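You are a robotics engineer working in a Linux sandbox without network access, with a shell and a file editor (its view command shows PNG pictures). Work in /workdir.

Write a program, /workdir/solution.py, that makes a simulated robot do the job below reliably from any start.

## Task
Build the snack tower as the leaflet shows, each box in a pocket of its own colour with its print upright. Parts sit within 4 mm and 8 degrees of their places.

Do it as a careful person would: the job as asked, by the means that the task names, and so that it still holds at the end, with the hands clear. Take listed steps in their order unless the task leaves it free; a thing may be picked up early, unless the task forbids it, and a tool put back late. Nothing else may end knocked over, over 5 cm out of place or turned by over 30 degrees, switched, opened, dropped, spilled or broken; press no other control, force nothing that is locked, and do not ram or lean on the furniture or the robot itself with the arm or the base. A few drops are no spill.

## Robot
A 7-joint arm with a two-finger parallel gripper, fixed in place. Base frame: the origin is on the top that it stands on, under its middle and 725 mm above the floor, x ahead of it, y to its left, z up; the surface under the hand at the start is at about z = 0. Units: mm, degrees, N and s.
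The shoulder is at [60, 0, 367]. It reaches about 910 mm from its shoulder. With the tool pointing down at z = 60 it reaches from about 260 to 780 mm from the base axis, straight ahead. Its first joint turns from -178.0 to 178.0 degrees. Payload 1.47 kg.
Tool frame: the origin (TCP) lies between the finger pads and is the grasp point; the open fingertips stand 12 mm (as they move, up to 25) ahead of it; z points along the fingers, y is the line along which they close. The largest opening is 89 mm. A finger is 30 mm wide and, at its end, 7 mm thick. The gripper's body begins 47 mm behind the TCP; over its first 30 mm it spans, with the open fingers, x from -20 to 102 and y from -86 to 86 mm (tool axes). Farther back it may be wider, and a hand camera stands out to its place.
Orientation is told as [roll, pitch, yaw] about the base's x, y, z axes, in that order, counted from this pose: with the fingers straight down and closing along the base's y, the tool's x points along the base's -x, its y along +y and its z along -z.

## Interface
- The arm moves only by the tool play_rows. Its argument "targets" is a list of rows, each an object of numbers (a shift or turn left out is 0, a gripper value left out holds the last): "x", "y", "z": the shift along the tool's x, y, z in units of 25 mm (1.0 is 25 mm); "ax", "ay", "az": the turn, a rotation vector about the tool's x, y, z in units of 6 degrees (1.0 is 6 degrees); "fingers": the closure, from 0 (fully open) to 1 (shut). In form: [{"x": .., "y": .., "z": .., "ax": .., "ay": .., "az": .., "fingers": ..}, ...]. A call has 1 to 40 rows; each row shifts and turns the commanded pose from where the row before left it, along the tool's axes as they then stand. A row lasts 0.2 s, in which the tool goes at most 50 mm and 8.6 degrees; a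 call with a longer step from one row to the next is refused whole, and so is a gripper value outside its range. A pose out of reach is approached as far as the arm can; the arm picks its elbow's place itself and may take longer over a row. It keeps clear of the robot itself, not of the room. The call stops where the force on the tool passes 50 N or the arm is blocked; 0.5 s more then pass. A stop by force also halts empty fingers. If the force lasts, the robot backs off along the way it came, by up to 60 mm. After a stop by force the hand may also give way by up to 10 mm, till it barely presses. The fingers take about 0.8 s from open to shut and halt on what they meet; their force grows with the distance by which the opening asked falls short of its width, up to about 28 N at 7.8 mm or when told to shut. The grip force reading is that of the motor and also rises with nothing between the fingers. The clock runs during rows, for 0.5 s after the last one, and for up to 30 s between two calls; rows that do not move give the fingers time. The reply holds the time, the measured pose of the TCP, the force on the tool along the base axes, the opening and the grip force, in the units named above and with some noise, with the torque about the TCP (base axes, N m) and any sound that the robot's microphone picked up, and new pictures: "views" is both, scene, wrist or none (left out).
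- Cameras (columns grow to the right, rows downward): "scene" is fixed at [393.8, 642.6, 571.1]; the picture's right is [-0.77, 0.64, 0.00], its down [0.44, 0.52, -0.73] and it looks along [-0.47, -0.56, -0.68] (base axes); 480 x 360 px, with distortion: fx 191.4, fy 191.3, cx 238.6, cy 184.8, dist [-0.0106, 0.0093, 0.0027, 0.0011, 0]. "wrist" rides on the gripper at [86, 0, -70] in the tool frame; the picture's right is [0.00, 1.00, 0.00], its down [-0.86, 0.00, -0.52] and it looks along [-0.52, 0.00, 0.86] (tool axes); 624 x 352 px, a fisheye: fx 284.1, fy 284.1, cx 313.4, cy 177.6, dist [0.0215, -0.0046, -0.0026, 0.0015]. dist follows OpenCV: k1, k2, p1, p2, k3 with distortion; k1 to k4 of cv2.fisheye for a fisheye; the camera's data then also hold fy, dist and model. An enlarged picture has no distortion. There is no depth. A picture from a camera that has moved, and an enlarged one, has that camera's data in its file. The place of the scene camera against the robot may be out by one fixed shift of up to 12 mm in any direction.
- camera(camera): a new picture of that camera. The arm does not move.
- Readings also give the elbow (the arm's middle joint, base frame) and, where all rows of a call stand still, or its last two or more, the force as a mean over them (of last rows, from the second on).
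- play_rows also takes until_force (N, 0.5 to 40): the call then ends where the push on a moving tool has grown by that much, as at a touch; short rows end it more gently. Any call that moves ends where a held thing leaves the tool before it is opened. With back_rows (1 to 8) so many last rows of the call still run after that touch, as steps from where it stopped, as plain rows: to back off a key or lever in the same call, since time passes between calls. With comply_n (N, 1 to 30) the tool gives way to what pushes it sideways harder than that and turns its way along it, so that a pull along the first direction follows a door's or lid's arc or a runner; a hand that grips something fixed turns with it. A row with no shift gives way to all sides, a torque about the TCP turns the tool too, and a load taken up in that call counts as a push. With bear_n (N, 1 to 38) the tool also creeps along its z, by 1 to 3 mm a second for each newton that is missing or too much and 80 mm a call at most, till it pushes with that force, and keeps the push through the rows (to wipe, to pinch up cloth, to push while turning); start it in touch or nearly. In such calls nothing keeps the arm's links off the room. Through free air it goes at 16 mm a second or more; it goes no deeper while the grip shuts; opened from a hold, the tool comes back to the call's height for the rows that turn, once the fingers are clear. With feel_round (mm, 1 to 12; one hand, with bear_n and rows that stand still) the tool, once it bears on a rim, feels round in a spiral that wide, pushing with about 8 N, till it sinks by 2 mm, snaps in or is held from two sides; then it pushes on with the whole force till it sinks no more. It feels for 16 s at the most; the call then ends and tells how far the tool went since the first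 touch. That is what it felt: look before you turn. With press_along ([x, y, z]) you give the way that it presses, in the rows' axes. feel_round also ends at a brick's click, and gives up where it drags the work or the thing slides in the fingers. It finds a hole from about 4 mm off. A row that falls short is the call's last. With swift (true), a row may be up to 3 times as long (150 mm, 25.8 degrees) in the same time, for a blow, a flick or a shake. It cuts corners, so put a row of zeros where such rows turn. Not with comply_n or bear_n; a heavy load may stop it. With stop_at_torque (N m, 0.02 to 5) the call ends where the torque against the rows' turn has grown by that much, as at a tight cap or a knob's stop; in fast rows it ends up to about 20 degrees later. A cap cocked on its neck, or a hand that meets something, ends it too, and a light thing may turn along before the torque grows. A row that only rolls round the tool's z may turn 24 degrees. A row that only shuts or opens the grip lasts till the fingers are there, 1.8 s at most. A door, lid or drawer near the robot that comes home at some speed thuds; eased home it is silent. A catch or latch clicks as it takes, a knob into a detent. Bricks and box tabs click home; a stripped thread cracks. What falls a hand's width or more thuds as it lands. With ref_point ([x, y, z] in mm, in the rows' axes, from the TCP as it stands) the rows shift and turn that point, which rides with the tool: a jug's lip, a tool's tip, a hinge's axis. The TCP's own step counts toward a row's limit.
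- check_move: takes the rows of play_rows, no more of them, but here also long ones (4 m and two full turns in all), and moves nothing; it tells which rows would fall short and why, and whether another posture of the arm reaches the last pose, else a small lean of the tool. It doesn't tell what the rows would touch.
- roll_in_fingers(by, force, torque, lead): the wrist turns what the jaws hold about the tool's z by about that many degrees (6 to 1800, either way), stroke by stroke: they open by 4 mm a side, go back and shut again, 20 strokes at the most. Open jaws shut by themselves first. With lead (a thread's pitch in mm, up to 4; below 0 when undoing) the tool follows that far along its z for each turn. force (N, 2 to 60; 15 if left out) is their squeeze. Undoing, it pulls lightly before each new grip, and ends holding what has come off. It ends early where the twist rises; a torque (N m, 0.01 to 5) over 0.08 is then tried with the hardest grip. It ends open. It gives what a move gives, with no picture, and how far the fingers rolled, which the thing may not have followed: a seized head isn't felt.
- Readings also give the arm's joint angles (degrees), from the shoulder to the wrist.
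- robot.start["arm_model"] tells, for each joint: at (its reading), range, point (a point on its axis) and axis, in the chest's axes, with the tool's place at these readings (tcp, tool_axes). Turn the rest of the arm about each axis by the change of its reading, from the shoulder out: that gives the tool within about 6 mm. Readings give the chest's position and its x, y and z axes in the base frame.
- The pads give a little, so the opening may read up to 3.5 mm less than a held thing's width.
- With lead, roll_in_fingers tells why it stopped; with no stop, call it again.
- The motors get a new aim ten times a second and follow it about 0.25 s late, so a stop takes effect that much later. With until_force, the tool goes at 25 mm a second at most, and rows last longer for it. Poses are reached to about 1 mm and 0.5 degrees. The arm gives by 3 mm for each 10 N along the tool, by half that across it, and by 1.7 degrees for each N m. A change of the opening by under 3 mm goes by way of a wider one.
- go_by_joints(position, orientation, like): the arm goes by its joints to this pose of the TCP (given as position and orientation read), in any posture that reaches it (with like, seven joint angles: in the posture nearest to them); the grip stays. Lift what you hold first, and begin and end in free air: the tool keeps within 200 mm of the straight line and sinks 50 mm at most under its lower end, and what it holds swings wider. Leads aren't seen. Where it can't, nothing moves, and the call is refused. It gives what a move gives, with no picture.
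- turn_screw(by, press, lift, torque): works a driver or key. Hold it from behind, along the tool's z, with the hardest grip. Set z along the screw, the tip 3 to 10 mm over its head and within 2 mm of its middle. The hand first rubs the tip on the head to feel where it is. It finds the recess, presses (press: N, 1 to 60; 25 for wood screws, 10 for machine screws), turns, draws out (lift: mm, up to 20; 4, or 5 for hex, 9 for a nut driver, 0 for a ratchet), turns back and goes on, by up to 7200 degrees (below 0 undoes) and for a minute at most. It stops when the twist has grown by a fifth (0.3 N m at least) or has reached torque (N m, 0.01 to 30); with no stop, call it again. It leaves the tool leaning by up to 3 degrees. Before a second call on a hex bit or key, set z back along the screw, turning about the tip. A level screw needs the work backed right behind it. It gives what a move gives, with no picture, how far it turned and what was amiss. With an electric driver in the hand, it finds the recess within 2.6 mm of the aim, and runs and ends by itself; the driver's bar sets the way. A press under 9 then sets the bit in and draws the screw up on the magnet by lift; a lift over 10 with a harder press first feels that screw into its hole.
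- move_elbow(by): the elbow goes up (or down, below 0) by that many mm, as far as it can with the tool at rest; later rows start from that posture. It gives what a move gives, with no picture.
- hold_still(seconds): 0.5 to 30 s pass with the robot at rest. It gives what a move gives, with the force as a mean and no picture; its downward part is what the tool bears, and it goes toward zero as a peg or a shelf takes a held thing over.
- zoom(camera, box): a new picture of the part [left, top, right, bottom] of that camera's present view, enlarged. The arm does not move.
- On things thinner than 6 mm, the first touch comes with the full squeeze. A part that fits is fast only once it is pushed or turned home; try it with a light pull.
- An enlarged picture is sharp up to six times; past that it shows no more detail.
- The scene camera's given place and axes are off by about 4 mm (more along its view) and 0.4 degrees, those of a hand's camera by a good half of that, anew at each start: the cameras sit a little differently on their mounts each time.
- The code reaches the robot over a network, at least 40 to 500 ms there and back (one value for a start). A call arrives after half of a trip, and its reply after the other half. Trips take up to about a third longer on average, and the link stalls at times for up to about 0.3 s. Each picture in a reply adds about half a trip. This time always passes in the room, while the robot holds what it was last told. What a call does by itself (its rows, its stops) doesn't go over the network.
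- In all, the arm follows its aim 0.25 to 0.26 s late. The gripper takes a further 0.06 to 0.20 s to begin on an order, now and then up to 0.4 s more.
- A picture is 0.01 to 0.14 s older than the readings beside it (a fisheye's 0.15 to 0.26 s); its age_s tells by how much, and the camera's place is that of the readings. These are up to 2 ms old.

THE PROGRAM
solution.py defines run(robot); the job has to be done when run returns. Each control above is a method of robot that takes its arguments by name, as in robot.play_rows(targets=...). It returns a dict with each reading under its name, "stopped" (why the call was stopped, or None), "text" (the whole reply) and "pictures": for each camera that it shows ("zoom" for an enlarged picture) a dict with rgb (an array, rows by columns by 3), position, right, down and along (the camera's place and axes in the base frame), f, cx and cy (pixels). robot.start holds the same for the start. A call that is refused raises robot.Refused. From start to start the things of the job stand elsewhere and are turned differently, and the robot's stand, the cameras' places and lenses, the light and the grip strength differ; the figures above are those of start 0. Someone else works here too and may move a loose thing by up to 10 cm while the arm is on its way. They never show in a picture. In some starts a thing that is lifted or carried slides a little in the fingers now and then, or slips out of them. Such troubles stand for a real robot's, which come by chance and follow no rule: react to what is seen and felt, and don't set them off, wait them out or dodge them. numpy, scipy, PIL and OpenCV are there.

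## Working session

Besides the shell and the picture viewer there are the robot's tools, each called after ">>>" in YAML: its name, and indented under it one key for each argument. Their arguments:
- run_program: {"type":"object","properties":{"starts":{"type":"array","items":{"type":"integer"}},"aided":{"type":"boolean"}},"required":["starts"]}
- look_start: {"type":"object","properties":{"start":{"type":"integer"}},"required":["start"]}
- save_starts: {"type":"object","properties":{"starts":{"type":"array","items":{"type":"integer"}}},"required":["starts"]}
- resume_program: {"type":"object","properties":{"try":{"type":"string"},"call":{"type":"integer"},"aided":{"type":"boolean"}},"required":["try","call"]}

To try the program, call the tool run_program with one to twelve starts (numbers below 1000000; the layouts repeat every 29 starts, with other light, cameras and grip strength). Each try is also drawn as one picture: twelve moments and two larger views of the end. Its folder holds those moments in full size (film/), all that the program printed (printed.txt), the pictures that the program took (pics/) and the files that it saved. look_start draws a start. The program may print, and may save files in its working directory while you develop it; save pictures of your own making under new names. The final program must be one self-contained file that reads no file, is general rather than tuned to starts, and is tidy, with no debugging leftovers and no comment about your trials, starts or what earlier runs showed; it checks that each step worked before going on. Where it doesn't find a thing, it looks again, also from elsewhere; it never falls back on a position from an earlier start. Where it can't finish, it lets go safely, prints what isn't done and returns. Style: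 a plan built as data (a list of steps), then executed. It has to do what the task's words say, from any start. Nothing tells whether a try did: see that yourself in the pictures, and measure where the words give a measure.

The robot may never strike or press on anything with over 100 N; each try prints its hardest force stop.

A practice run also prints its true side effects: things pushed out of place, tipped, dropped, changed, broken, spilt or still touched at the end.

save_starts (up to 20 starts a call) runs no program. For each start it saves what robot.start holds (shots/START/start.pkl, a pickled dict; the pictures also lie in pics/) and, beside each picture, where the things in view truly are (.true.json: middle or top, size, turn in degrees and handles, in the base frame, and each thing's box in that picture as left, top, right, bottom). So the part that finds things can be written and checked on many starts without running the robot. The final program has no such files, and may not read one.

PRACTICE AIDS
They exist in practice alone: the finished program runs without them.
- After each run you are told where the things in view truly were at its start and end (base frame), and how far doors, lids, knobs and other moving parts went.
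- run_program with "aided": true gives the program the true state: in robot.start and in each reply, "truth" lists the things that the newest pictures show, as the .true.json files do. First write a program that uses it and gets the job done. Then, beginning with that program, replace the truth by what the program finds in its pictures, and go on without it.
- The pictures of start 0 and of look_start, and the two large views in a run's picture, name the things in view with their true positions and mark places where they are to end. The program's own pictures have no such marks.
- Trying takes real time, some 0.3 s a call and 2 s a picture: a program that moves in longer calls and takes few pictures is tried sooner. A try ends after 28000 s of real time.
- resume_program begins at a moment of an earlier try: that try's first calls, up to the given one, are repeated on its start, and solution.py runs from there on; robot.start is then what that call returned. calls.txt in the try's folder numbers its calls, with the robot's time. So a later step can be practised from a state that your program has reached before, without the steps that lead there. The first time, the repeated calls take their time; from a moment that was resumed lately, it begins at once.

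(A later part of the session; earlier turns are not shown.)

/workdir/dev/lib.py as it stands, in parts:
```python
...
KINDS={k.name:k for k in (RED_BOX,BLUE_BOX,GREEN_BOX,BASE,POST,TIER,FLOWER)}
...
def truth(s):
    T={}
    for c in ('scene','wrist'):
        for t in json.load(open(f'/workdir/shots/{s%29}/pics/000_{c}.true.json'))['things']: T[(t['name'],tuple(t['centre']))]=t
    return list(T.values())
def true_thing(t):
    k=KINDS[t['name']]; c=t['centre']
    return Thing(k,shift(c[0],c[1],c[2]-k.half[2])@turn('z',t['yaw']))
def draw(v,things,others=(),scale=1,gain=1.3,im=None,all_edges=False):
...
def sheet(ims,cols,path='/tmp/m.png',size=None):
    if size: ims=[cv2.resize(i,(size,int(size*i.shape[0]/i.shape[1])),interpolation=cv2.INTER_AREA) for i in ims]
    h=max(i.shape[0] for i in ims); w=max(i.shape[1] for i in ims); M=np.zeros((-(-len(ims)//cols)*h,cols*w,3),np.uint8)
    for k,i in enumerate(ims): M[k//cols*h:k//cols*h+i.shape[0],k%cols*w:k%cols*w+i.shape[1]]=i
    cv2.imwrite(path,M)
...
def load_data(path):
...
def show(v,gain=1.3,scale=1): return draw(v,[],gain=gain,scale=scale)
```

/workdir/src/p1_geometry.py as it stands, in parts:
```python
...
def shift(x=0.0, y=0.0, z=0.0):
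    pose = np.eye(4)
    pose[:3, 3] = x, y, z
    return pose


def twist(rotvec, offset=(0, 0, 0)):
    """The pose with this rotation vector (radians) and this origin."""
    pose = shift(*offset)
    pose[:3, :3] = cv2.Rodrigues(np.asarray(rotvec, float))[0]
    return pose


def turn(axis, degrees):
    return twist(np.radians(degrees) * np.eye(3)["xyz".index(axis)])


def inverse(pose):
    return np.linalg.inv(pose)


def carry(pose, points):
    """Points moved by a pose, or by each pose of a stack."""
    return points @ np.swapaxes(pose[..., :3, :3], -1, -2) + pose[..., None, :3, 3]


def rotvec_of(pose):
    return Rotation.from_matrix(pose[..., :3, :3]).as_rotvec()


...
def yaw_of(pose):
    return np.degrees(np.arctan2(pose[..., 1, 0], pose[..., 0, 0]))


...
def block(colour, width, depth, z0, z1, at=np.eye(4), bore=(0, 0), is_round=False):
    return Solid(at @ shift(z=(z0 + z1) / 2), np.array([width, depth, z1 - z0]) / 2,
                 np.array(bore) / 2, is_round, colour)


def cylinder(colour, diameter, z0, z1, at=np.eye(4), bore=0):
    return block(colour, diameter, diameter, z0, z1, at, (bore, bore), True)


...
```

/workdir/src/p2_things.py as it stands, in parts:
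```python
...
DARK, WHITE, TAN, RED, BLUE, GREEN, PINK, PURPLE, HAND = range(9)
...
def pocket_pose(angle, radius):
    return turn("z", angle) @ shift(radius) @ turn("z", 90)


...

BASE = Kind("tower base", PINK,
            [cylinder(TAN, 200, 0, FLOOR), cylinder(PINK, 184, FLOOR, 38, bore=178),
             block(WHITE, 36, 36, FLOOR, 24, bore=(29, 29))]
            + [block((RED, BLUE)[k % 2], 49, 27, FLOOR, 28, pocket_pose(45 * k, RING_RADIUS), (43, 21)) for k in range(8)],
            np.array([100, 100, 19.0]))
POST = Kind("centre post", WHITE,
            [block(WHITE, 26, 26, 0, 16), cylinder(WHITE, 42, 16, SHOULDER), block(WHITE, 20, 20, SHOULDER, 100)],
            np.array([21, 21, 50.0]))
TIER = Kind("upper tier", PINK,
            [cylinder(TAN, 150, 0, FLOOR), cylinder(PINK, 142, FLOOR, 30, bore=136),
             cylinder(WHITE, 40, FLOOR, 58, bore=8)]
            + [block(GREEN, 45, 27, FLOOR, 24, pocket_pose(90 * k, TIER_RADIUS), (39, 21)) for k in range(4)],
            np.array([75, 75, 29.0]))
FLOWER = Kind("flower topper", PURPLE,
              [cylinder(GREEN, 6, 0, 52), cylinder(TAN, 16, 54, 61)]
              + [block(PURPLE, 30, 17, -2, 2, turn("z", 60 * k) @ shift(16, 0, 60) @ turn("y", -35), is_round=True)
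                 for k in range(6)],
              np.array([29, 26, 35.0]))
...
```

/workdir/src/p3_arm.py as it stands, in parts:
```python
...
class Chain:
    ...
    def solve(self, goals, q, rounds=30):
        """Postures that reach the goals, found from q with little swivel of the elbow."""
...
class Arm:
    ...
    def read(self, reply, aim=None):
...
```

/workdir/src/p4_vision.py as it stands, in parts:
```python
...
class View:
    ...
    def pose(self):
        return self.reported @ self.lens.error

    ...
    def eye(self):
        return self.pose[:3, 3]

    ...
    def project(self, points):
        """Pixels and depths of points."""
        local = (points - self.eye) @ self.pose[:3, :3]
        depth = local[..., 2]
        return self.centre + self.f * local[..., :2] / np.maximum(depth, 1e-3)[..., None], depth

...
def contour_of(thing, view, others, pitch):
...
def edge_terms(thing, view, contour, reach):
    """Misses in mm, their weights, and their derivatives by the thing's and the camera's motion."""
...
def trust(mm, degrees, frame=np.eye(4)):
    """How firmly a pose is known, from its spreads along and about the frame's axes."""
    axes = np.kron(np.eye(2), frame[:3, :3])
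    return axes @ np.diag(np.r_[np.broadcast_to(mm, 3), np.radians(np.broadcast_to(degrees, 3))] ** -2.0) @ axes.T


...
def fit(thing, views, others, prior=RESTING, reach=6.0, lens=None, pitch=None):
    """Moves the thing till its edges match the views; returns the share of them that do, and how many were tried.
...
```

View /tmp/m.png

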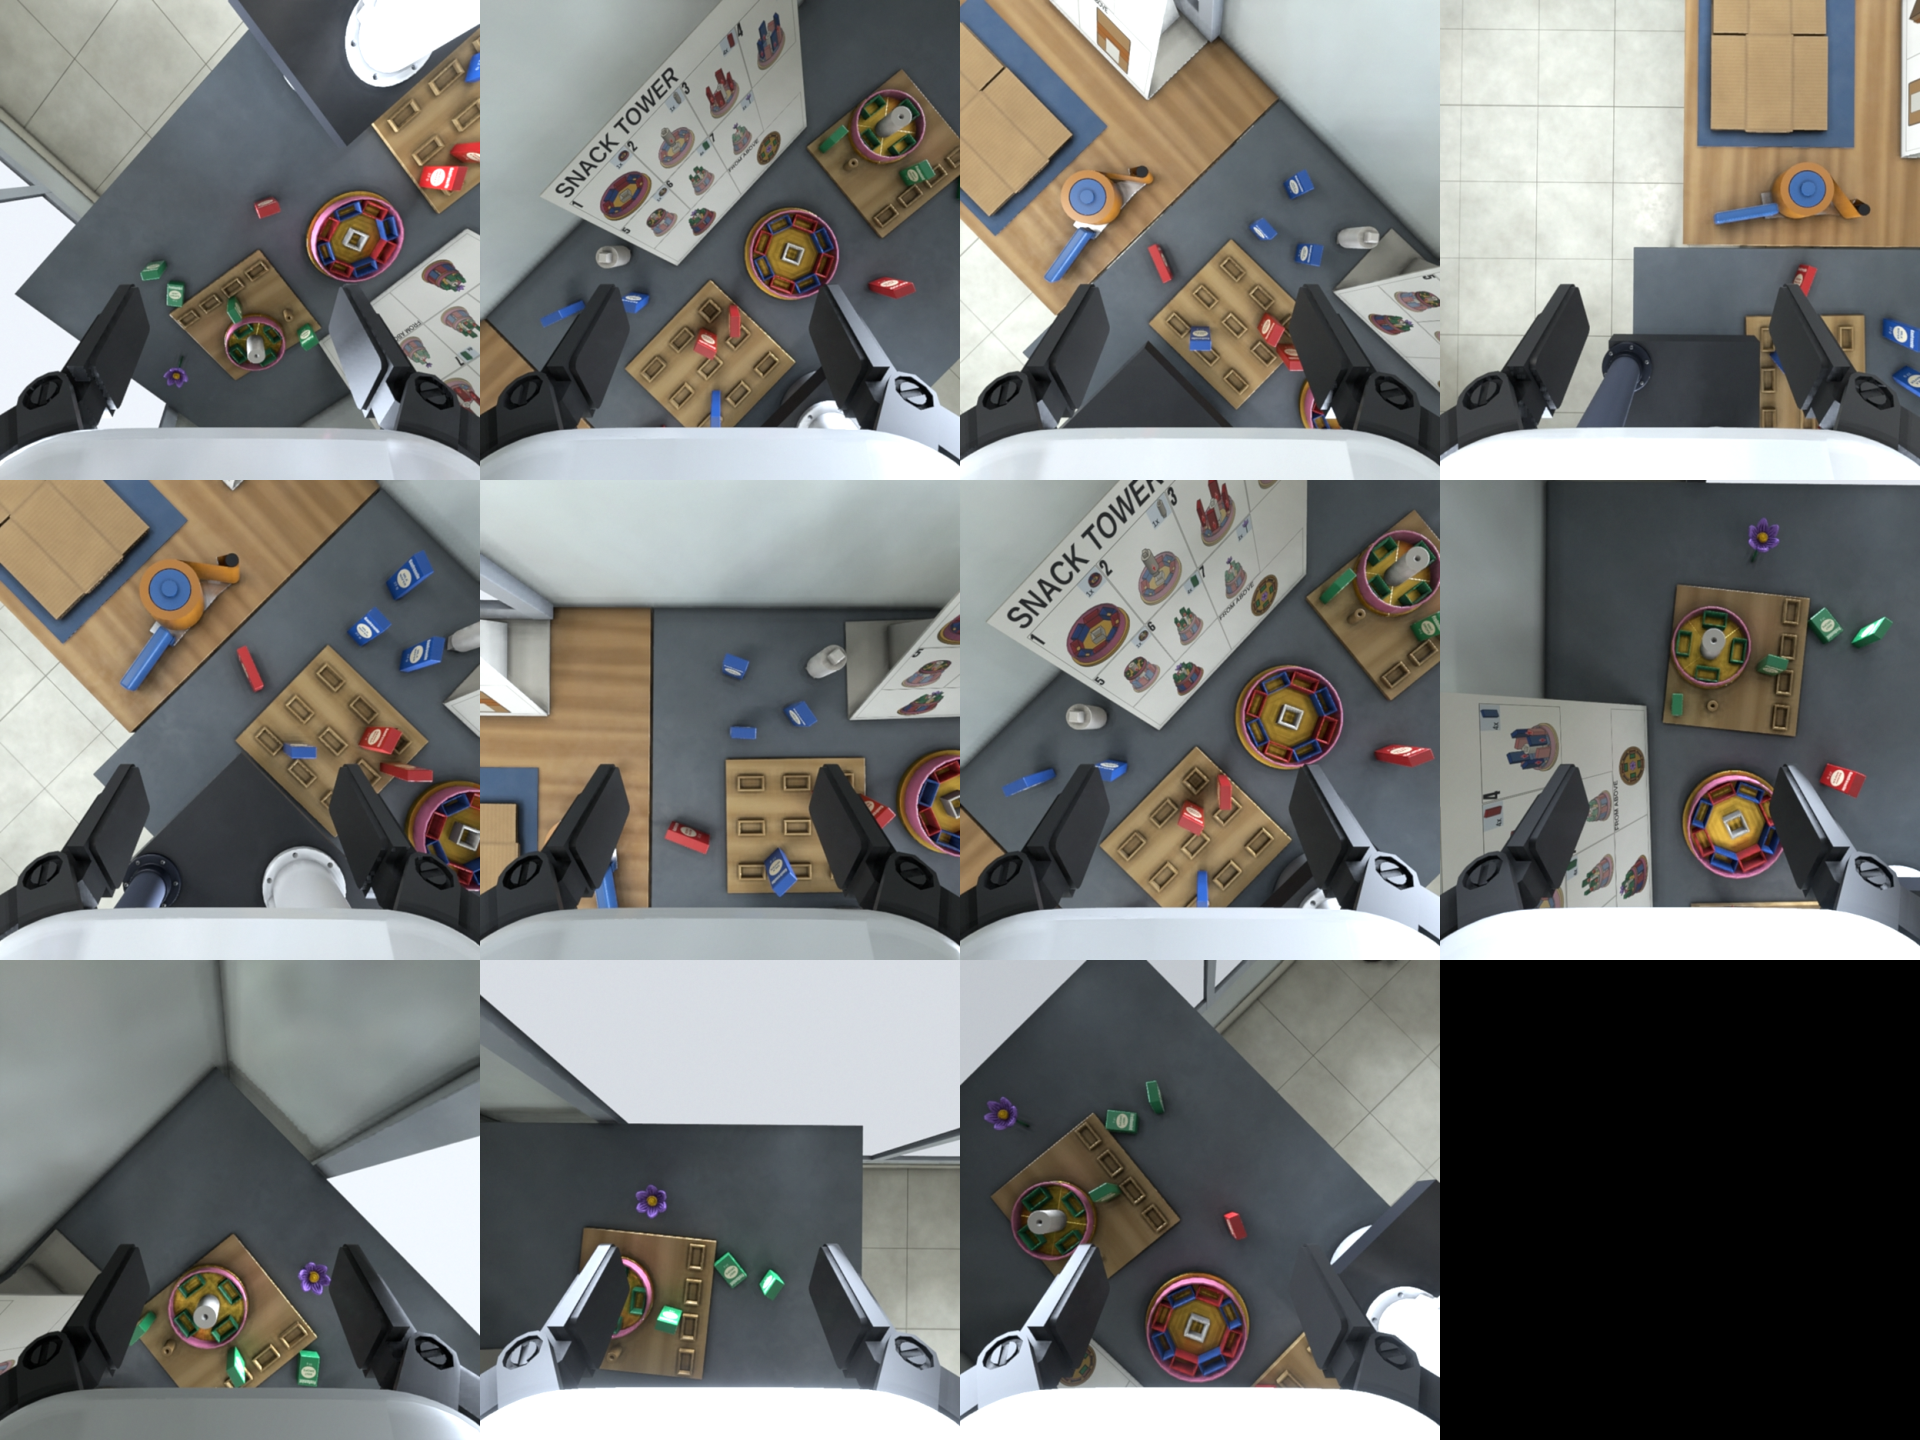

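View /tmp/m2.png

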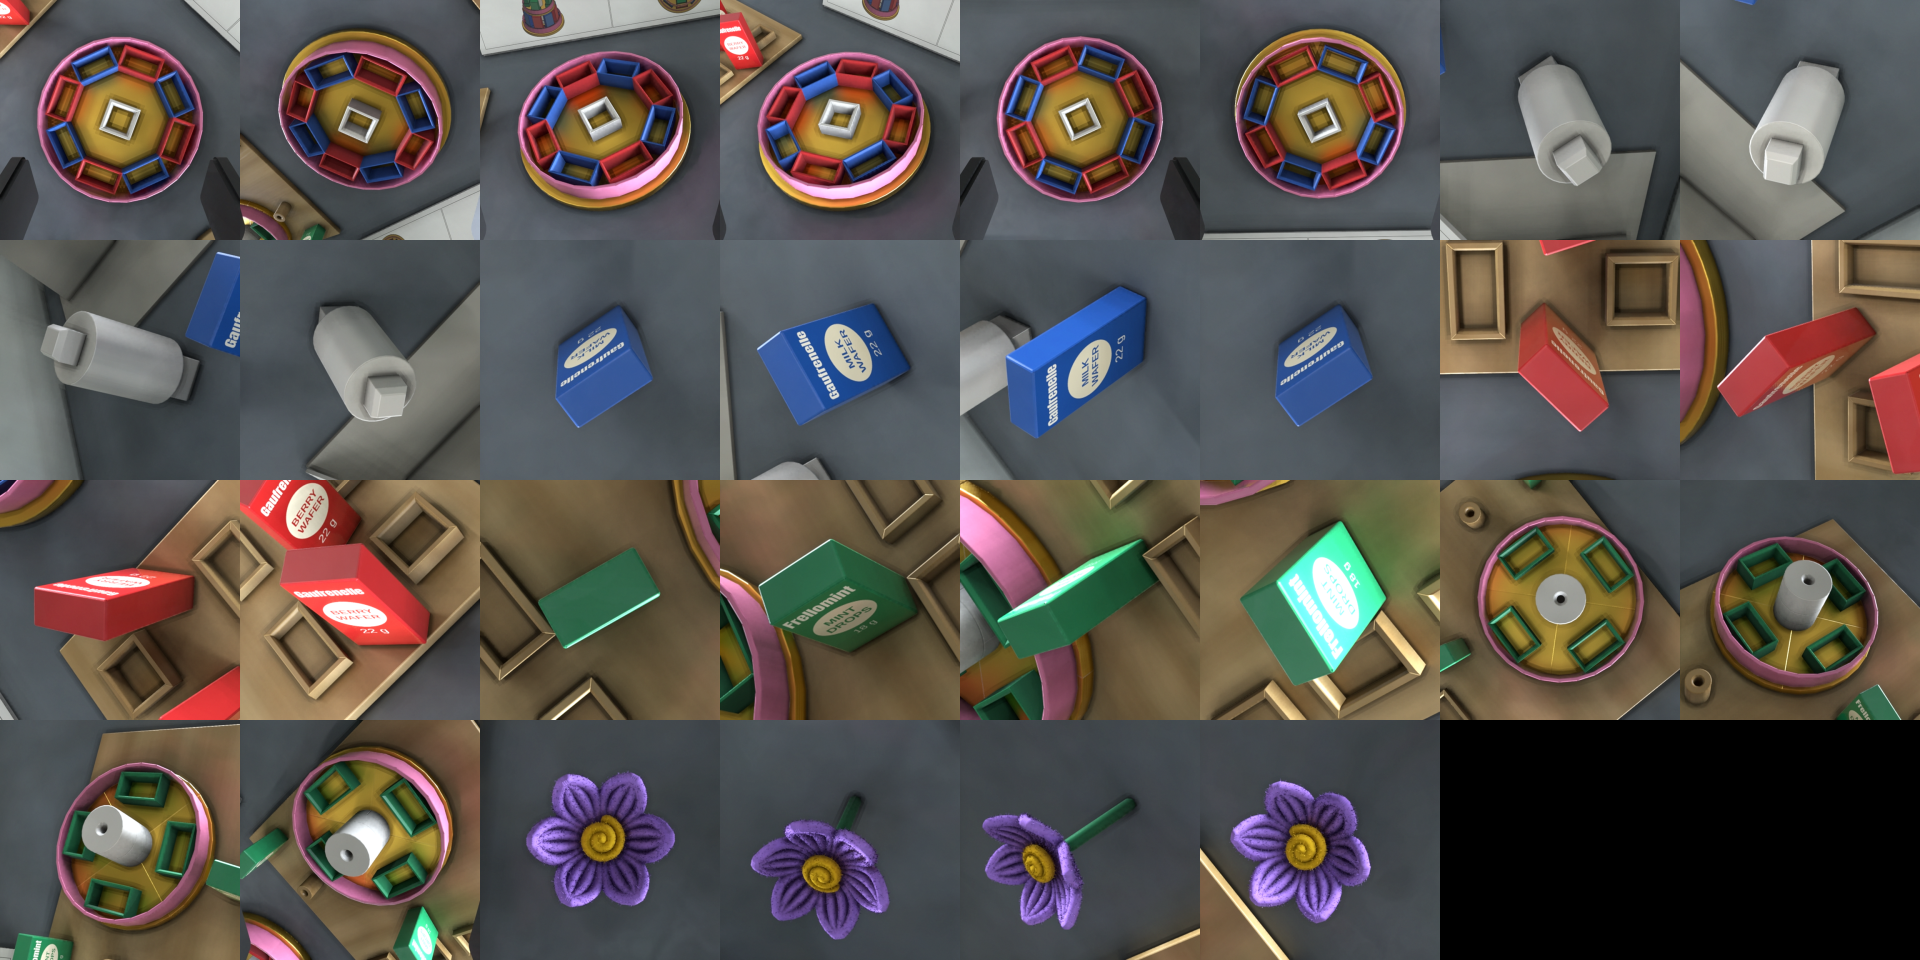

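```bash
cd /workdir; cat > /tmp/a.py <<'E'
exec(open('/workdir/dev/lib.py').read())
D=load_data('runs/008_start0/data.pkl'); C=D['close']
def crop(v,x0,y0,n,s): return cv2.resize(show(v,1.5)[y0:y0+n,x0:x0+n],None,fx=s,fy=s,interpolation=cv2.INTER_CUBIC)
sheet([crop(C[0],230,80,312,2),crop(C[2],200,120,312,2),crop(C[22],200,80,312,2),show(C[8],1.5),show(C[9],1.5),show(C[28],1.6)],3,'/tmp/m.png')
E
python3 /tmp/a.py
```

```text
(no output)
```

View /tmp/m.png

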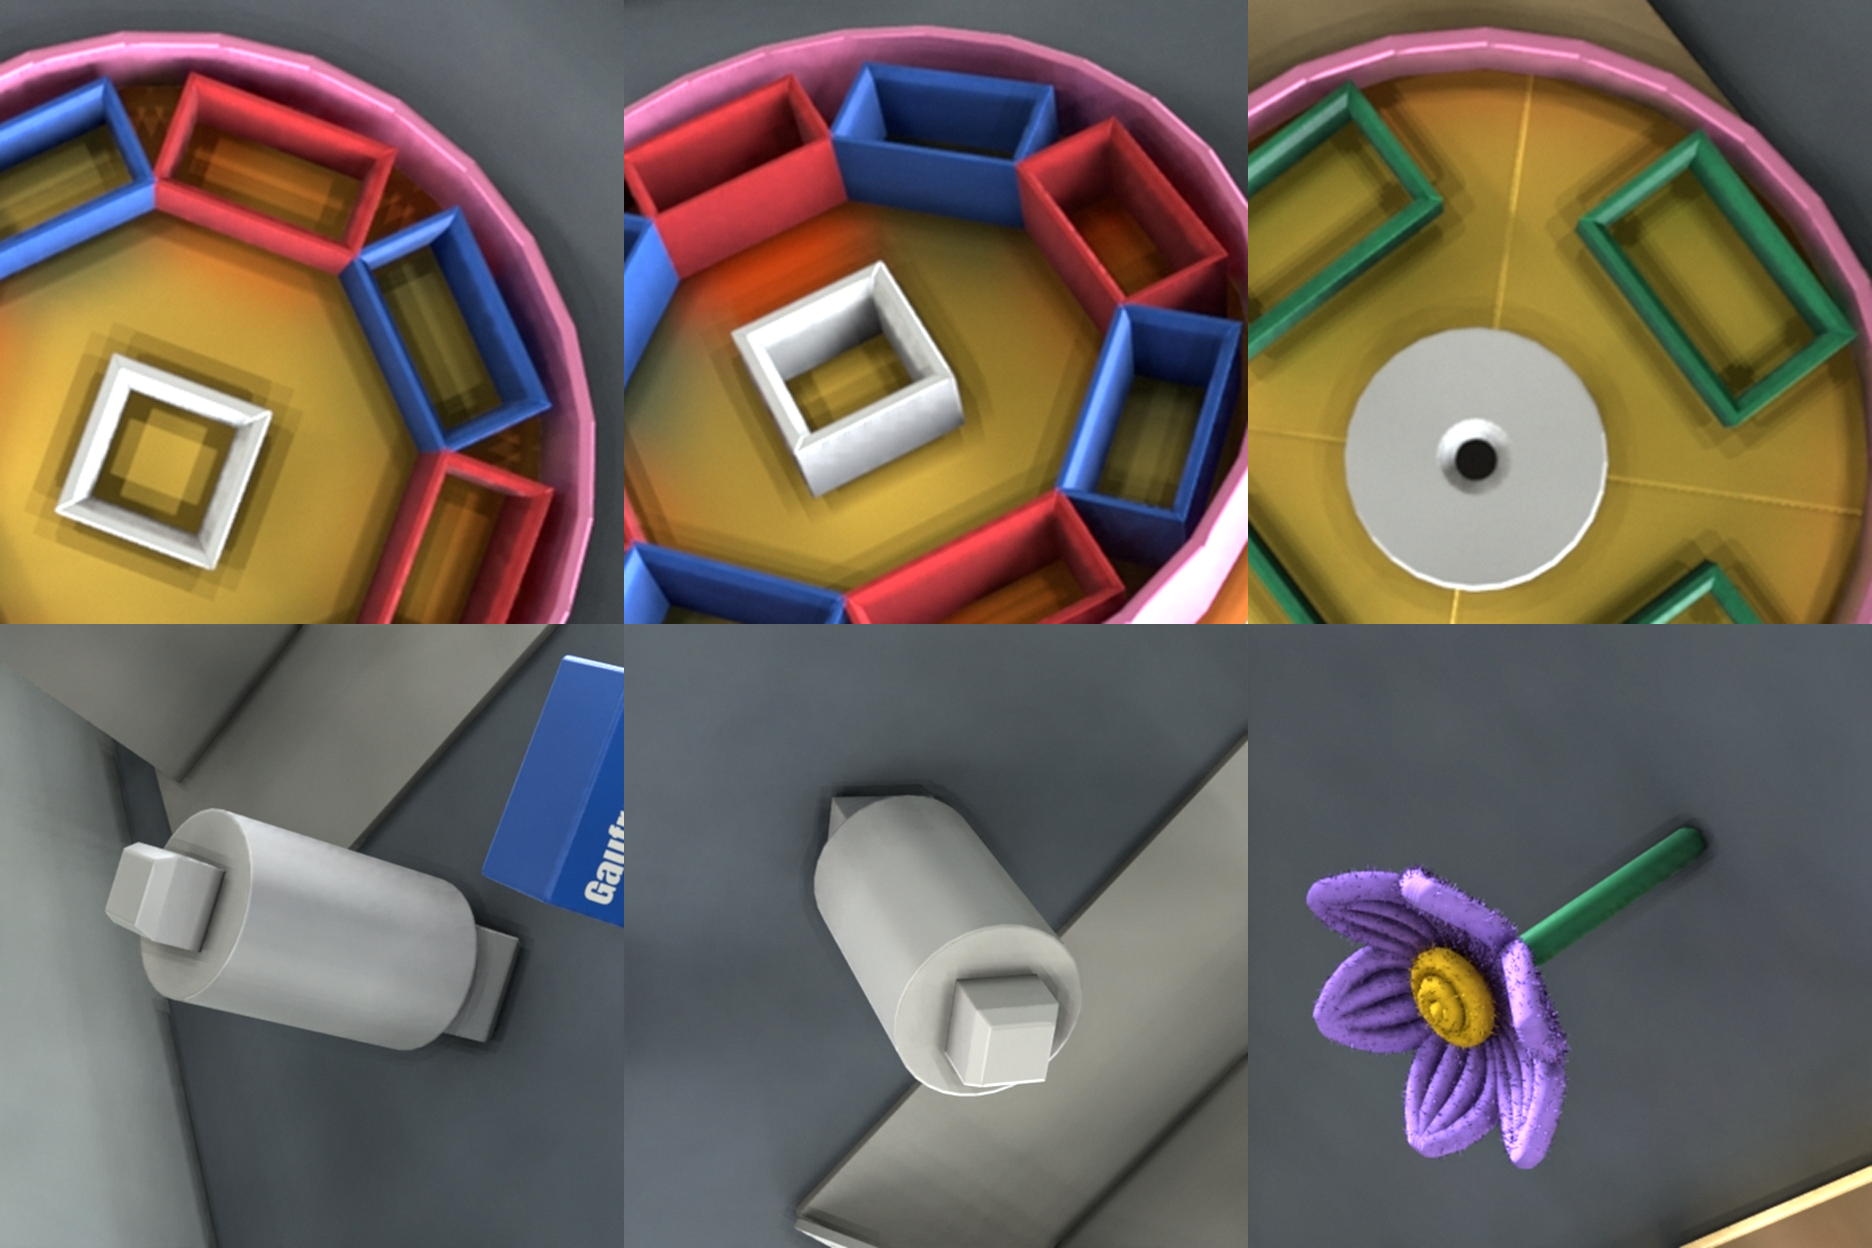

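```bash
cd /workdir; cat > dev/dims.py <<'E'
exec(open('/workdir/dev/lib.py').read())
def build(name,p):
    if name=='tower base':
        S=[cylinder(TAN,p['bD'],0,p['bF']),cylinder(PINK,p['bR'],p['bF'],p['bH'],bore=p['bRi']),block(WHITE,p['sW'],p['sW'],p['bF'],p['sH'],bore=(p['sI'],p['sI']))]
        S+=[block((RED,BLUE)[k%2],p['pW'],p['pD'],p['bF'],p['pH'],pocket_pose(45*k,p['pR']),(p['pWi'],p['pDi'])) for k in range(8)]
        return BASE._replace(solids=S)
    if name=='upper tier':
        S=[cylinder(TAN,p['tD'],0,p['tF']),cylinder(PINK,p['tR'],p['tF'],p['tH'],bore=p['tRi']),cylinder(WHITE,p['hD'],p['tF'],p['hH'],bore=7)]
        S+=[block(GREEN,p['gW'],p['gD'],p['tF'],p['gH'],pocket_pose(90*k,p['gR']),(p['gWi'],p['gDi'])) for k in range(4)]
        return TIER._replace(solids=S)
    if name=='centre post':
        return POST._replace(solids=[block(WHITE,p['fW'],p['fW'],0,p['fH']),cylinder(WHITE,p['cD'],p['fH'],p['cH']),block(WHITE,p['eW'],p['eW'],p['cH'],p['eH'])])
    if name=='flower topper':
        return FLOWER._replace(solids=[cylinder(GREEN,p['stD'],0,52),cylinder(TAN,p['eyD'],54,p['eyH'])]+[block(PURPLE,p['plL'],p['plW'],-p['plT'],p['plT'],turn('z',60*k)@shift(p['plR'],0,p['plZ'])@turn('y',-p['plA']),is_round=True) for k in range(6)])
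    return KINDS[name]
P=dict(bD=200,bF=12,bR=188,bH=38,bRi=182,sW=36,sH=28,sI=29,pW=49,pD=27,pH=34,pR=70,pWi=43,pDi=21,
 tD=150,tF=8,tR=140,tH=26,tRi=135,hD=36,hH=58,gW=44,gD=26,gH=22,gR=50,gWi=38,gDi=20,
 fW=27,fH=18,cD=42,cH=86,eW=20,eH=98,stD=6,eyD=16,eyH=61,plL=28,plW=17,plT=2,plR=16,plZ=60,plA=35)
if os.path.exists('/tmp/P.json'): P.update(json.load(open('/tmp/P.json')))
keys=list(P); Ds=[load_data(f'runs/008_start{s}/data.pkl') for s in (0,12,20)]
items=[]
for di,D in enumerate(Ds):
    by={}
    for v in D['close']: by.setdefault(v.truth['name'],[]).append(v)
    for n,vs in by.items():
        th=true_thing(vs[0].truth); th.kind=build(n,P); items.append((di,n,th,vs,th.pose.copy()))
def anchor(kind,pts):
    best=np.full(len(pts),1e9); idx=np.zeros(len(pts),int); inner=np.zeros(len(pts),bool); nl=np.zeros((len(pts),3))
    for k,s in enumerate(kind.solids):
        L=carry(inverse(s.pose),pts)
        for b,h in ((False,s.half),(True,np.r_[s.bore,s.half[2]])):
            if h[0]==0: continue
            n=L/h; a=np.abs(n)
            if s.round: d=np.abs(np.hypot(n[:,0],n[:,1])-1)*10+np.maximum(a[:,2]-1,0)*10+0.01*(np.abs(a[:,2]-1)>1e-6)
            else: d=np.abs(np.sort(a,1)[:,1:]-1).sum(1)*10+ 10*np.abs(np.maximum(a[:,0],a[:,1])-1)
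            m=d<best; best[m]=d[m]; idx[m]=k; inner[m]=b; nl[m]=n[m]
    return idx,inner,nl
def where(kind,idx,inner,nl):
    out=np.zeros_like(nl)
    for k,s in enumerate(kind.solids):
        m=idx==k; h=np.where(inner[m,None],np.r_[s.bore,s.half[2]],s.half); out[m]=carry(s.pose,nl[m]*h)
    return out
N=len(keys)+6*len(Ds)+6*len(items)
for it,span in enumerate([3,3,3,2,2,2,1.5,1.5,1.2,1,1,1,1]):
    H=np.zeros((N,N)); g=np.zeros(N); shares={}
    for ii,(di,n,th,vs,p0) in enumerate(items):
        th.kind=build(n,P); pert={k:build(n,{**P,k:P[k]+0.1}) for k in keys}
        for v in vs:
            c=contour_of(th,v,[],1.5)
            if len(c.points)<4: continue
            miss,plain,spread,bt,bc=edge_terms(th,v,c,span)
            a=anchor(th.kind,c.points); w0=where(th.kind,*a)
            J=np.zeros((len(miss),N))
            for j,k in enumerate(keys):
                d=(where(pert[k],*a)-w0)/0.1
                if np.abs(d).max()>0: J[:,j]=((d@th.pose[:3,:3].T)*bt[:,:3]).sum(1)
            o=len(keys)+6*di; J[:,o:o+6]=bc; o=len(keys)+6*len(Ds)+6*ii; J[:,o:o+6]=bt
            w=plain*.3/spread**2/(1+(miss/(0.4*span+spread))**2)**2
            H+=J.T@(J*w[:,None]); g+=J.T@(w*miss); shares.setdefault(n,[]).append((plain*(np.abs(miss)<.6)).mean())
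        o=len(keys)+6*len(Ds)+6*ii; F=trust((1,1,.02),(.02,.02,5)); H[o:o+6,o:o+6]+=F; g[o:o+6]-=F@np.r_[th.pose[:3,3]-p0[:3,3],rotvec_of(th.pose@inverse(p0))]
    for di,D in enumerate(Ds):
        o=len(keys)+6*di; F=trust(2.5,.3); H[o:o+6,o:o+6]+=F; g[o:o+6]-=F@np.r_[D['lens'].error[:3,3],rotvec_of(D['lens'].error)]
    H[:len(keys),:len(keys)]+=np.eye(len(keys))*2
    s=np.linalg.solve(H,g)
    for j,k in enumerate(keys): P[k]+=s[j]
    for di,D in enumerate(Ds): o=len(keys)+6*di; D['lens'].error=D['lens'].error@twist(s[o+3:o+6],s[o:o+3])
    for ii,(di,n,th,vs,p0) in enumerate(items):
        o=len(keys)+6*len(Ds)+6*ii; th.pose=twist(s[o+3:o+6],th.middle+s[o:o+3])@shift(*-th.middle)@th.pose
print({k:round(float(v),1) for k,v in P.items()}); print({k:round(float(np.mean(v)),2) for k,v in shares.items()})
json.dump({k:float(v) for k,v in P.items()},open('/tmp/P_out.json','w'))
for D in Ds: print(D['lens'].error[:3,3],np.degrees(rotvec_of(D['lens'].error)))
for di,n,th,vs,p0 in items: print(di,n,th.pose[:3,3]-p0[:3,3],np.degrees(rotvec_of(th.pose@inverse(p0)))[2].round(1),end=' | ')
pickle.dump([D['lens'].error for D in Ds],open('/tmp/lens.pkl','wb'))
I={n:(th,vs) for di,n,th,vs,p0 in items if di==0}
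for n in I: I[n][0].kind=build(n,P)
sheet([draw(I[n][1][k],[I[n][0]]) for n,k in (('tower base',2),('tower base',1),('upper tier',1),('centre post',2),('flower topper',2),('flower topper',0))],3)
E
time python3 dev/dims.py
```

```text
{'bD': 200.9, 'bF': 11.5, 'bR': 183.6, 'bH': 38.2, 'bRi': 177.8, 'sW': 37.3, 'sH': 29.8, 'sI': 27.8, 'pW': 48.2, 'pD': 25.8, 'pH': 33.7, 'pR': 68.5, 'pWi': 43.1, 'pDi': 20.6, 'tD': 150.9, 'tF': 7.4, 'tR': 144.5, 'tH': 28.0, 'tRi': 138.9, 'hD': 40.2, 'hH': 58.1, 'gW': 44.0, 'gD': 25.9, 'gH': 24.4, 'gR': 51.4, 'gWi': 38.5, 'gDi': 20.3, 'fW': 24.1, 'fH': 20.5, 'cD': 42.1, 'cH': 84.7, 'eW': 17.9, 'eH': 97.5, 'stD': 5.8, 'eyD': 16.2, 'eyH': 61.5, 'plL': 34.4, 'plW': 20.5, 'plT': 0.0, 'plR': 15.6, 'plZ': 55.7, 'plA': 40.8}
{'tower base': 0.8, 'centre post': 0.82, 'blue wafer box': 0.87, 'red wafer box': 0.83, 'green mint box': 0.74, 'upper tier': 0.82, 'flower topper': 0.75}
[ 1.63 -0.46 -2.95] [-0.08 -0.32 -0.26]
[-1.8   0.19 -7.91] [ 0.28 -0.    0.05]
[-0.87 -1.35 -0.74] [-0.12 -0.05  0.08]
0 tower base [-0.25  0.42  0.03] 0.5 | 0 centre post [ 0.04  0.78 -0.01] 0.5 | 0 blue wafer box [-0.02  0.18 -0.01] -0.4 | 0 red wafer box [-0.44  0.13 -0.  ] -0.1 | 0 green mint box [ 0.13  0.16 -0.01] 0.4 | 0 upper tier [0.06 0.2  0.  ] 0.0 | 0 flower topper [-0.23 -0.08  0.  ] 0.7 | 1 tower base [ 1.02 -0.29  0.02] -0.5 | 1 centre post [-0.26 -0.32  0.02] -1.2 | 1 red wafer box [ 0.35 -0.12 -0.02] -0.2 | 1 blue wafer box [ 0.77 -1.18 -0.01] 0.9 | 1 green mint box [ 0.23 -0.33 -0.  ] -1.4 | 1 upper tier [ 0.63 -0.3  -0.02] -0.0 | 1 flower topper [ 0.45 -0.41 -0.01] -0.7 | 2 tower base [-0.    0.34 -0.04] 0.3 | 2 centre post [0.53 0.   0.  ] -0.2 | 2 red wafer box [ 0.77  0.55 -0.  ] 0.7 | 2 blue wafer box [ 0.69 -0.24 -0.01] 0.8 | 2 green mint box [ 0.79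  0.13 -0.02] 0.7 | 2 upper tier [ 0.32 -0.05  0.02] -0.3 | 2 flower topper [ 0.3  -0.43  0.01] -0.3 | 
real	0m17.520s
user	0m33.559s
sys	0m0.236s
```

View /tmp/m.png

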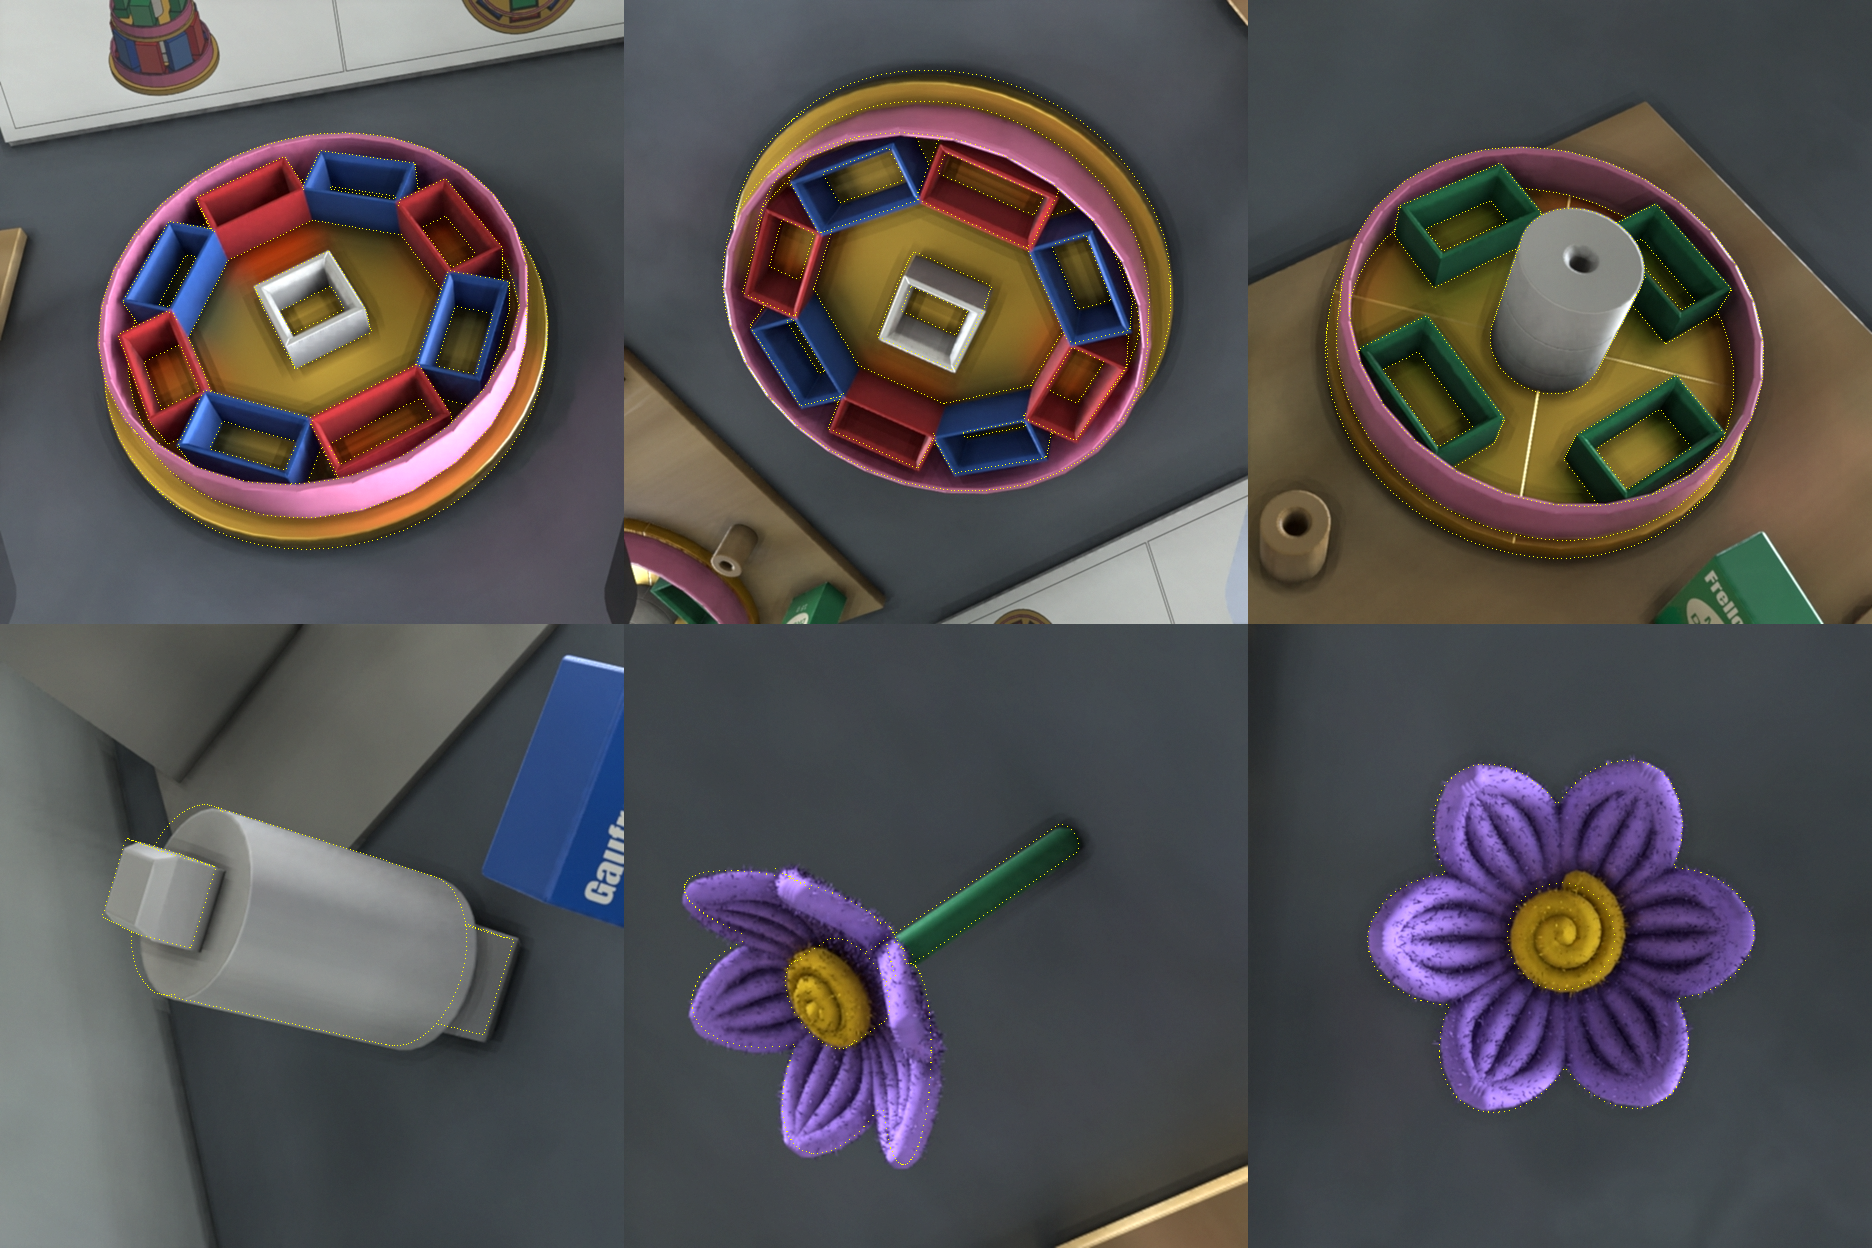

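```bash
cd /workdir; python3 - <<'E'
import json
P=json.load(open('/tmp/P_out.json')); P.update(cH=82,fH=18,fW=25,eW=18,eH=97,plT=1.5,plL=32,plW=19); json.dump(P,open('/tmp/P.json','w'))
s=open('dev/dims.py').read()
s=s.replace("N=len(keys)+6*len(Ds)+6*len(items)","N=len(keys)+6*len(Ds)+6*len(items)+3; FS=[1,1,1]\nfor di,D in enumerate(Ds):\n    for v in D['close']+D['survey']: v.f0=v.f\nitems=[(di,n,th,vs+(Ds[di]['survey'] if 'box' in n or 'base' in n or 'tier' in n else []),p0) for di,n,th,vs,p0 in items]")
s=s.replace("            w=plain*.3","            uv,dd=v.project(carry(th.pose,c.points)); J[:,N-3+di]=(c.normals*(uv-v.centre)).sum(1)*dd/v.f\n            w=plain*.3")
s=s.replace("    s=np.linalg.solve(H,g)\n","    H[keys.index('plT'),keys.index('plT')]+=1e6\n    H[-3:,-3:]+=np.eye(3)*FP; s=np.linalg.solve(H,g)\n    for di,D in enumerate(Ds):\n        FS[di]*=1+s[N-3+di]\n        for v in D['close']+D['survey']: v.f=v.f0*FS[di]\n")
s=s.replace("F=trust(2.5,.3)","F=trust((2.5,2.5,6),.3)").replace("keys=list(P);","FP=float(sys.argv[1]); keys=list(P);")
s+="\nprint(FS)\n"
open('dev/dims.py','w').write(s)
E
export OMP_NUM_THREADS=1 OPENBLAS_NUM_THREADS=1; python3 dev/dims.py 1e12 > /tmp/o1 & python3 dev/dims.py 1e4 > /tmp/o2; wait; cat /tmp/o1 /tmp/o2
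```

```text
{'bD': 199.8, 'bF': 11.4, 'bR': 182.4, 'bH': 38.0, 'bRi': 176.7, 'sW': 37.1, 'sH': 29.6, 'sI': 27.8, 'pW': 47.9, 'pD': 25.7, 'pH': 33.5, 'pR': 68.2, 'pWi': 42.9, 'pDi': 20.4, 'tD': 149.9, 'tF': 7.4, 'tR': 143.6, 'tH': 27.9, 'tRi': 137.9, 'hD': 40.0, 'hH': 57.9, 'gW': 43.7, 'gD': 25.9, 'gH': 24.2, 'gR': 51.1, 'gWi': 38.4, 'gDi': 20.2, 'fW': 23.7, 'fH': 20.6, 'cD': 41.9, 'cH': 84.4, 'eW': 17.8, 'eH': 97.1, 'stD': 5.8, 'eyD': 15.6, 'eyH': 61.6, 'plL': 34.0, 'plW': 19.7, 'plT': 1.5, 'plR': 14.9, 'plZ': 56.0, 'plA': 42.0}
{'tower base': 0.56, 'centre post': 0.82, 'blue wafer box': 0.56, 'red wafer box': 0.56, 'green mint box': 0.53, 'upper tier': 0.53, 'flower topper': 0.78}
[ 0.82 -0.26 -0.82] [-0.05 -0.17  0.02]
[-1.97 -0.28 -6.02] [ 0.2   0.04 -0.19]
[-1.08 -1.49  1.3 ] [-0.15 -0.01  0.04]
0 tower base [-0.15  0.48  0.01] 0.2 | 0 centre post [ 0.11  0.69 -0.01] 0.3 | 0 blue wafer box [ 0.1   0.12 -0.  ] -1.0 | 0 red wafer box [-0.25 -0.02 -0.  ] -0.4 | 0 green mint box [ 0.22  0.36 -0.01] 0.4 | 0 upper tier [0.08 0.14 0.  ] -0.2 | 0 flower topper [-0.37  0.18  0.  ] 0.3 | 1 tower base [ 1.02 -0.34  0.01] -0.2 | 1 centre post [-0.23 -0.35  0.02] -0.5 | 1 red wafer box [ 0.32 -0.11 -0.02] -0.2 | 1 blue wafer box [ 0.69 -1.33 -0.01] 1.8 | 1 green mint box [ 0.38 -0.22 -0.  ] -1.7 | 1 upper tier [ 0.64 -0.37 -0.02] 0.2 | 1 flower topper [ 0.49 -0.38 -0.  ] -0.3 | 2 tower base [ 0.03  0.34 -0.01] 0.3 | 2 centre post [0.55 0.1  0.  ] -0.2 | 2 red wafer box [ 0.73  0.54 -0.01] 1.2 | 2 blue wafer box [ 0.79 -0.33 -0.01] 0.6 | 2 green mint box [ 0.72  0.21 -0.01] 0.8 | 2 upper tier [ 0.38 -0.01  0.02] -0.2 | 2 flower topper [ 0.33 -0.35  0.  ] -0.3 | [np.float64(1.0000001373299041), np.float64(1.0000000563776816), np.float64(1.0000000514972203)]
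{'bD': 199.8, 'bF': 11.4, 'bR': 182.4, 'bH': 38.0, 'bRi': 176.8, 'sW': 37.1, 'sH': 29.6, 'sI': 27.8, 'pW': 47.9, 'pD': 25.7, 'pH': 33.5, 'pR': 68.2, 'pWi': 42.9, 'pDi': 20.4, 'tD': 149.9, 'tF': 7.4, 'tR': 143.6, 'tH': 27.9, 'tRi': 137.9, 'hD': 40.0, 'hH': 57.9, 'gW': 43.7, 'gD': 25.9, 'gH': 24.2, 'gR': 51.1, 'gWi': 38.4, 'gDi': 20.2, 'fW': 23.6, 'fH': 20.6, 'cD': 41.9, 'cH': 84.4, 'eW': 17.8, 'eH': 97.1, 'stD': 5.8, 'eyD': 15.6, 'eyH': 61.6, 'plL': 34.1, 'plW': 19.7, 'plT': 1.5, 'plR': 14.9, 'plZ': 56.0, 'plA': 42.0}
{'tower base': 0.56, 'centre post': 0.82, 'blue wafer box': 0.56, 'red wafer box': 0.56, 'green mint box': 0.53, 'upper tier': 0.53, 'flower topper': 0.77}
[ 0.79 -0.29 -1.59] [-0.05 -0.17  0.02]
[-1.97 -0.26 -5.94] [ 0.2   0.04 -0.19]
[-1.07 -1.5   1.08] [-0.15 -0.01  0.04]
0 tower base [-0.16  0.48  0.01] 0.2 | 0 centre post [ 0.11  0.68 -0.01] 0.3 | 0 blue wafer box [ 0.1   0.12 -0.01] -1.0 | 0 red wafer box [-0.25 -0.02 -0.  ] -0.4 | 0 green mint box [ 0.21  0.37 -0.01] 0.4 | 0 upper tier [ 0.09  0.14 -0.01] -0.2 | 0 flower topper [-0.36  0.18  0.  ] 0.3 | 1 tower base [ 1.02 -0.33  0.01] -0.2 | 1 centre post [-0.23 -0.35  0.02] -0.5 | 1 red wafer box [ 0.32 -0.11 -0.02] -0.2 | 1 blue wafer box [ 0.69 -1.33 -0.01] 1.8 | 1 green mint box [ 0.37 -0.22 -0.  ] -1.7 | 1 upper tier [ 0.65 -0.36 -0.01] 0.2 | 1 flower topper [ 0.5  -0.38 -0.  ] -0.3 | 2 tower base [ 0.03  0.34 -0.01] 0.3 | 2 centre post [0.55 0.1  0.  ] -0.2 | 2 red wafer box [ 0.73  0.54 -0.01] 1.1 | 2 blue wafer box [ 0.79 -0.33 -0.01] 0.6 | 2 green mint box [ 0.72  0.21 -0.01] 0.8 | 2 upper tier [ 0.38 -0.02  0.02] -0.2 | 2 flower topper [ 0.33 -0.35  0.  ] -0.3 | [np.float64(1.0022666723824984), np.float64(0.9995979432542709), np.float64(1.0005689179476795)]
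```

```bash
cd /workdir; cat > /tmp/a.py <<'E'
exec(open('/workdir/dev/lib.py').read())
L=pickle.load(open('/tmp/lens.pkl','rb')); ims=[]
K=POST._replace(solids=[block(WHITE,25,25,0,18),cylinder(WHITE,42,18,82),block(WHITE,18,18,82,97)])
for s,e in zip((0,12,20),L):
    D=load_data(f'runs/008_start{s}/data.pkl'); D['lens'].error=e
    vs=[v for v in D['close'] if v.truth['name']=='centre post']; th=true_thing(vs[0].truth); th.kind=K
    print(vs[0].truth, fit(th,vs,[],reach=3), th.pose[:3,3],yaw_of(th.pose))
    ims+=[draw(v,[th])[72:552,72:552] for v in vs]
sheet(ims,4,size=400)
E
python3 /tmp/a.py
```

```text
{'name': 'centre post', 'centre': [577.0, 66.0, 50.0], 'size': [42.0, 42.0, 100.0], 'yaw': -50.0, 'tilt': 0, 'foot_top_z': [0.0, 100.0]} (0.8098037348744261, 453) [577.18  66.47  -0.  ] -49.41724440044837
{'name': 'centre post', 'centre': [393.0, 325.0, 50.0], 'size': [42.0, 42.0, 100.0], 'yaw': -20.0, 'tilt': 0, 'foot_top_z': [0.0, 100.0]} (0.6917406477615584, 424) [392.87 324.62   0.04] -22.00927418397647
{'name': 'centre post', 'centre': [379.0, 264.0, 50.0], 'size': [42.0, 42.0, 100.0], 'yaw': -168.0, 'tilt': 0, 'foot_top_z': [0.0, 100.0]} (0.760516750739397, 448) [379.69 264.62   0.06] -169.5900603087022
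```

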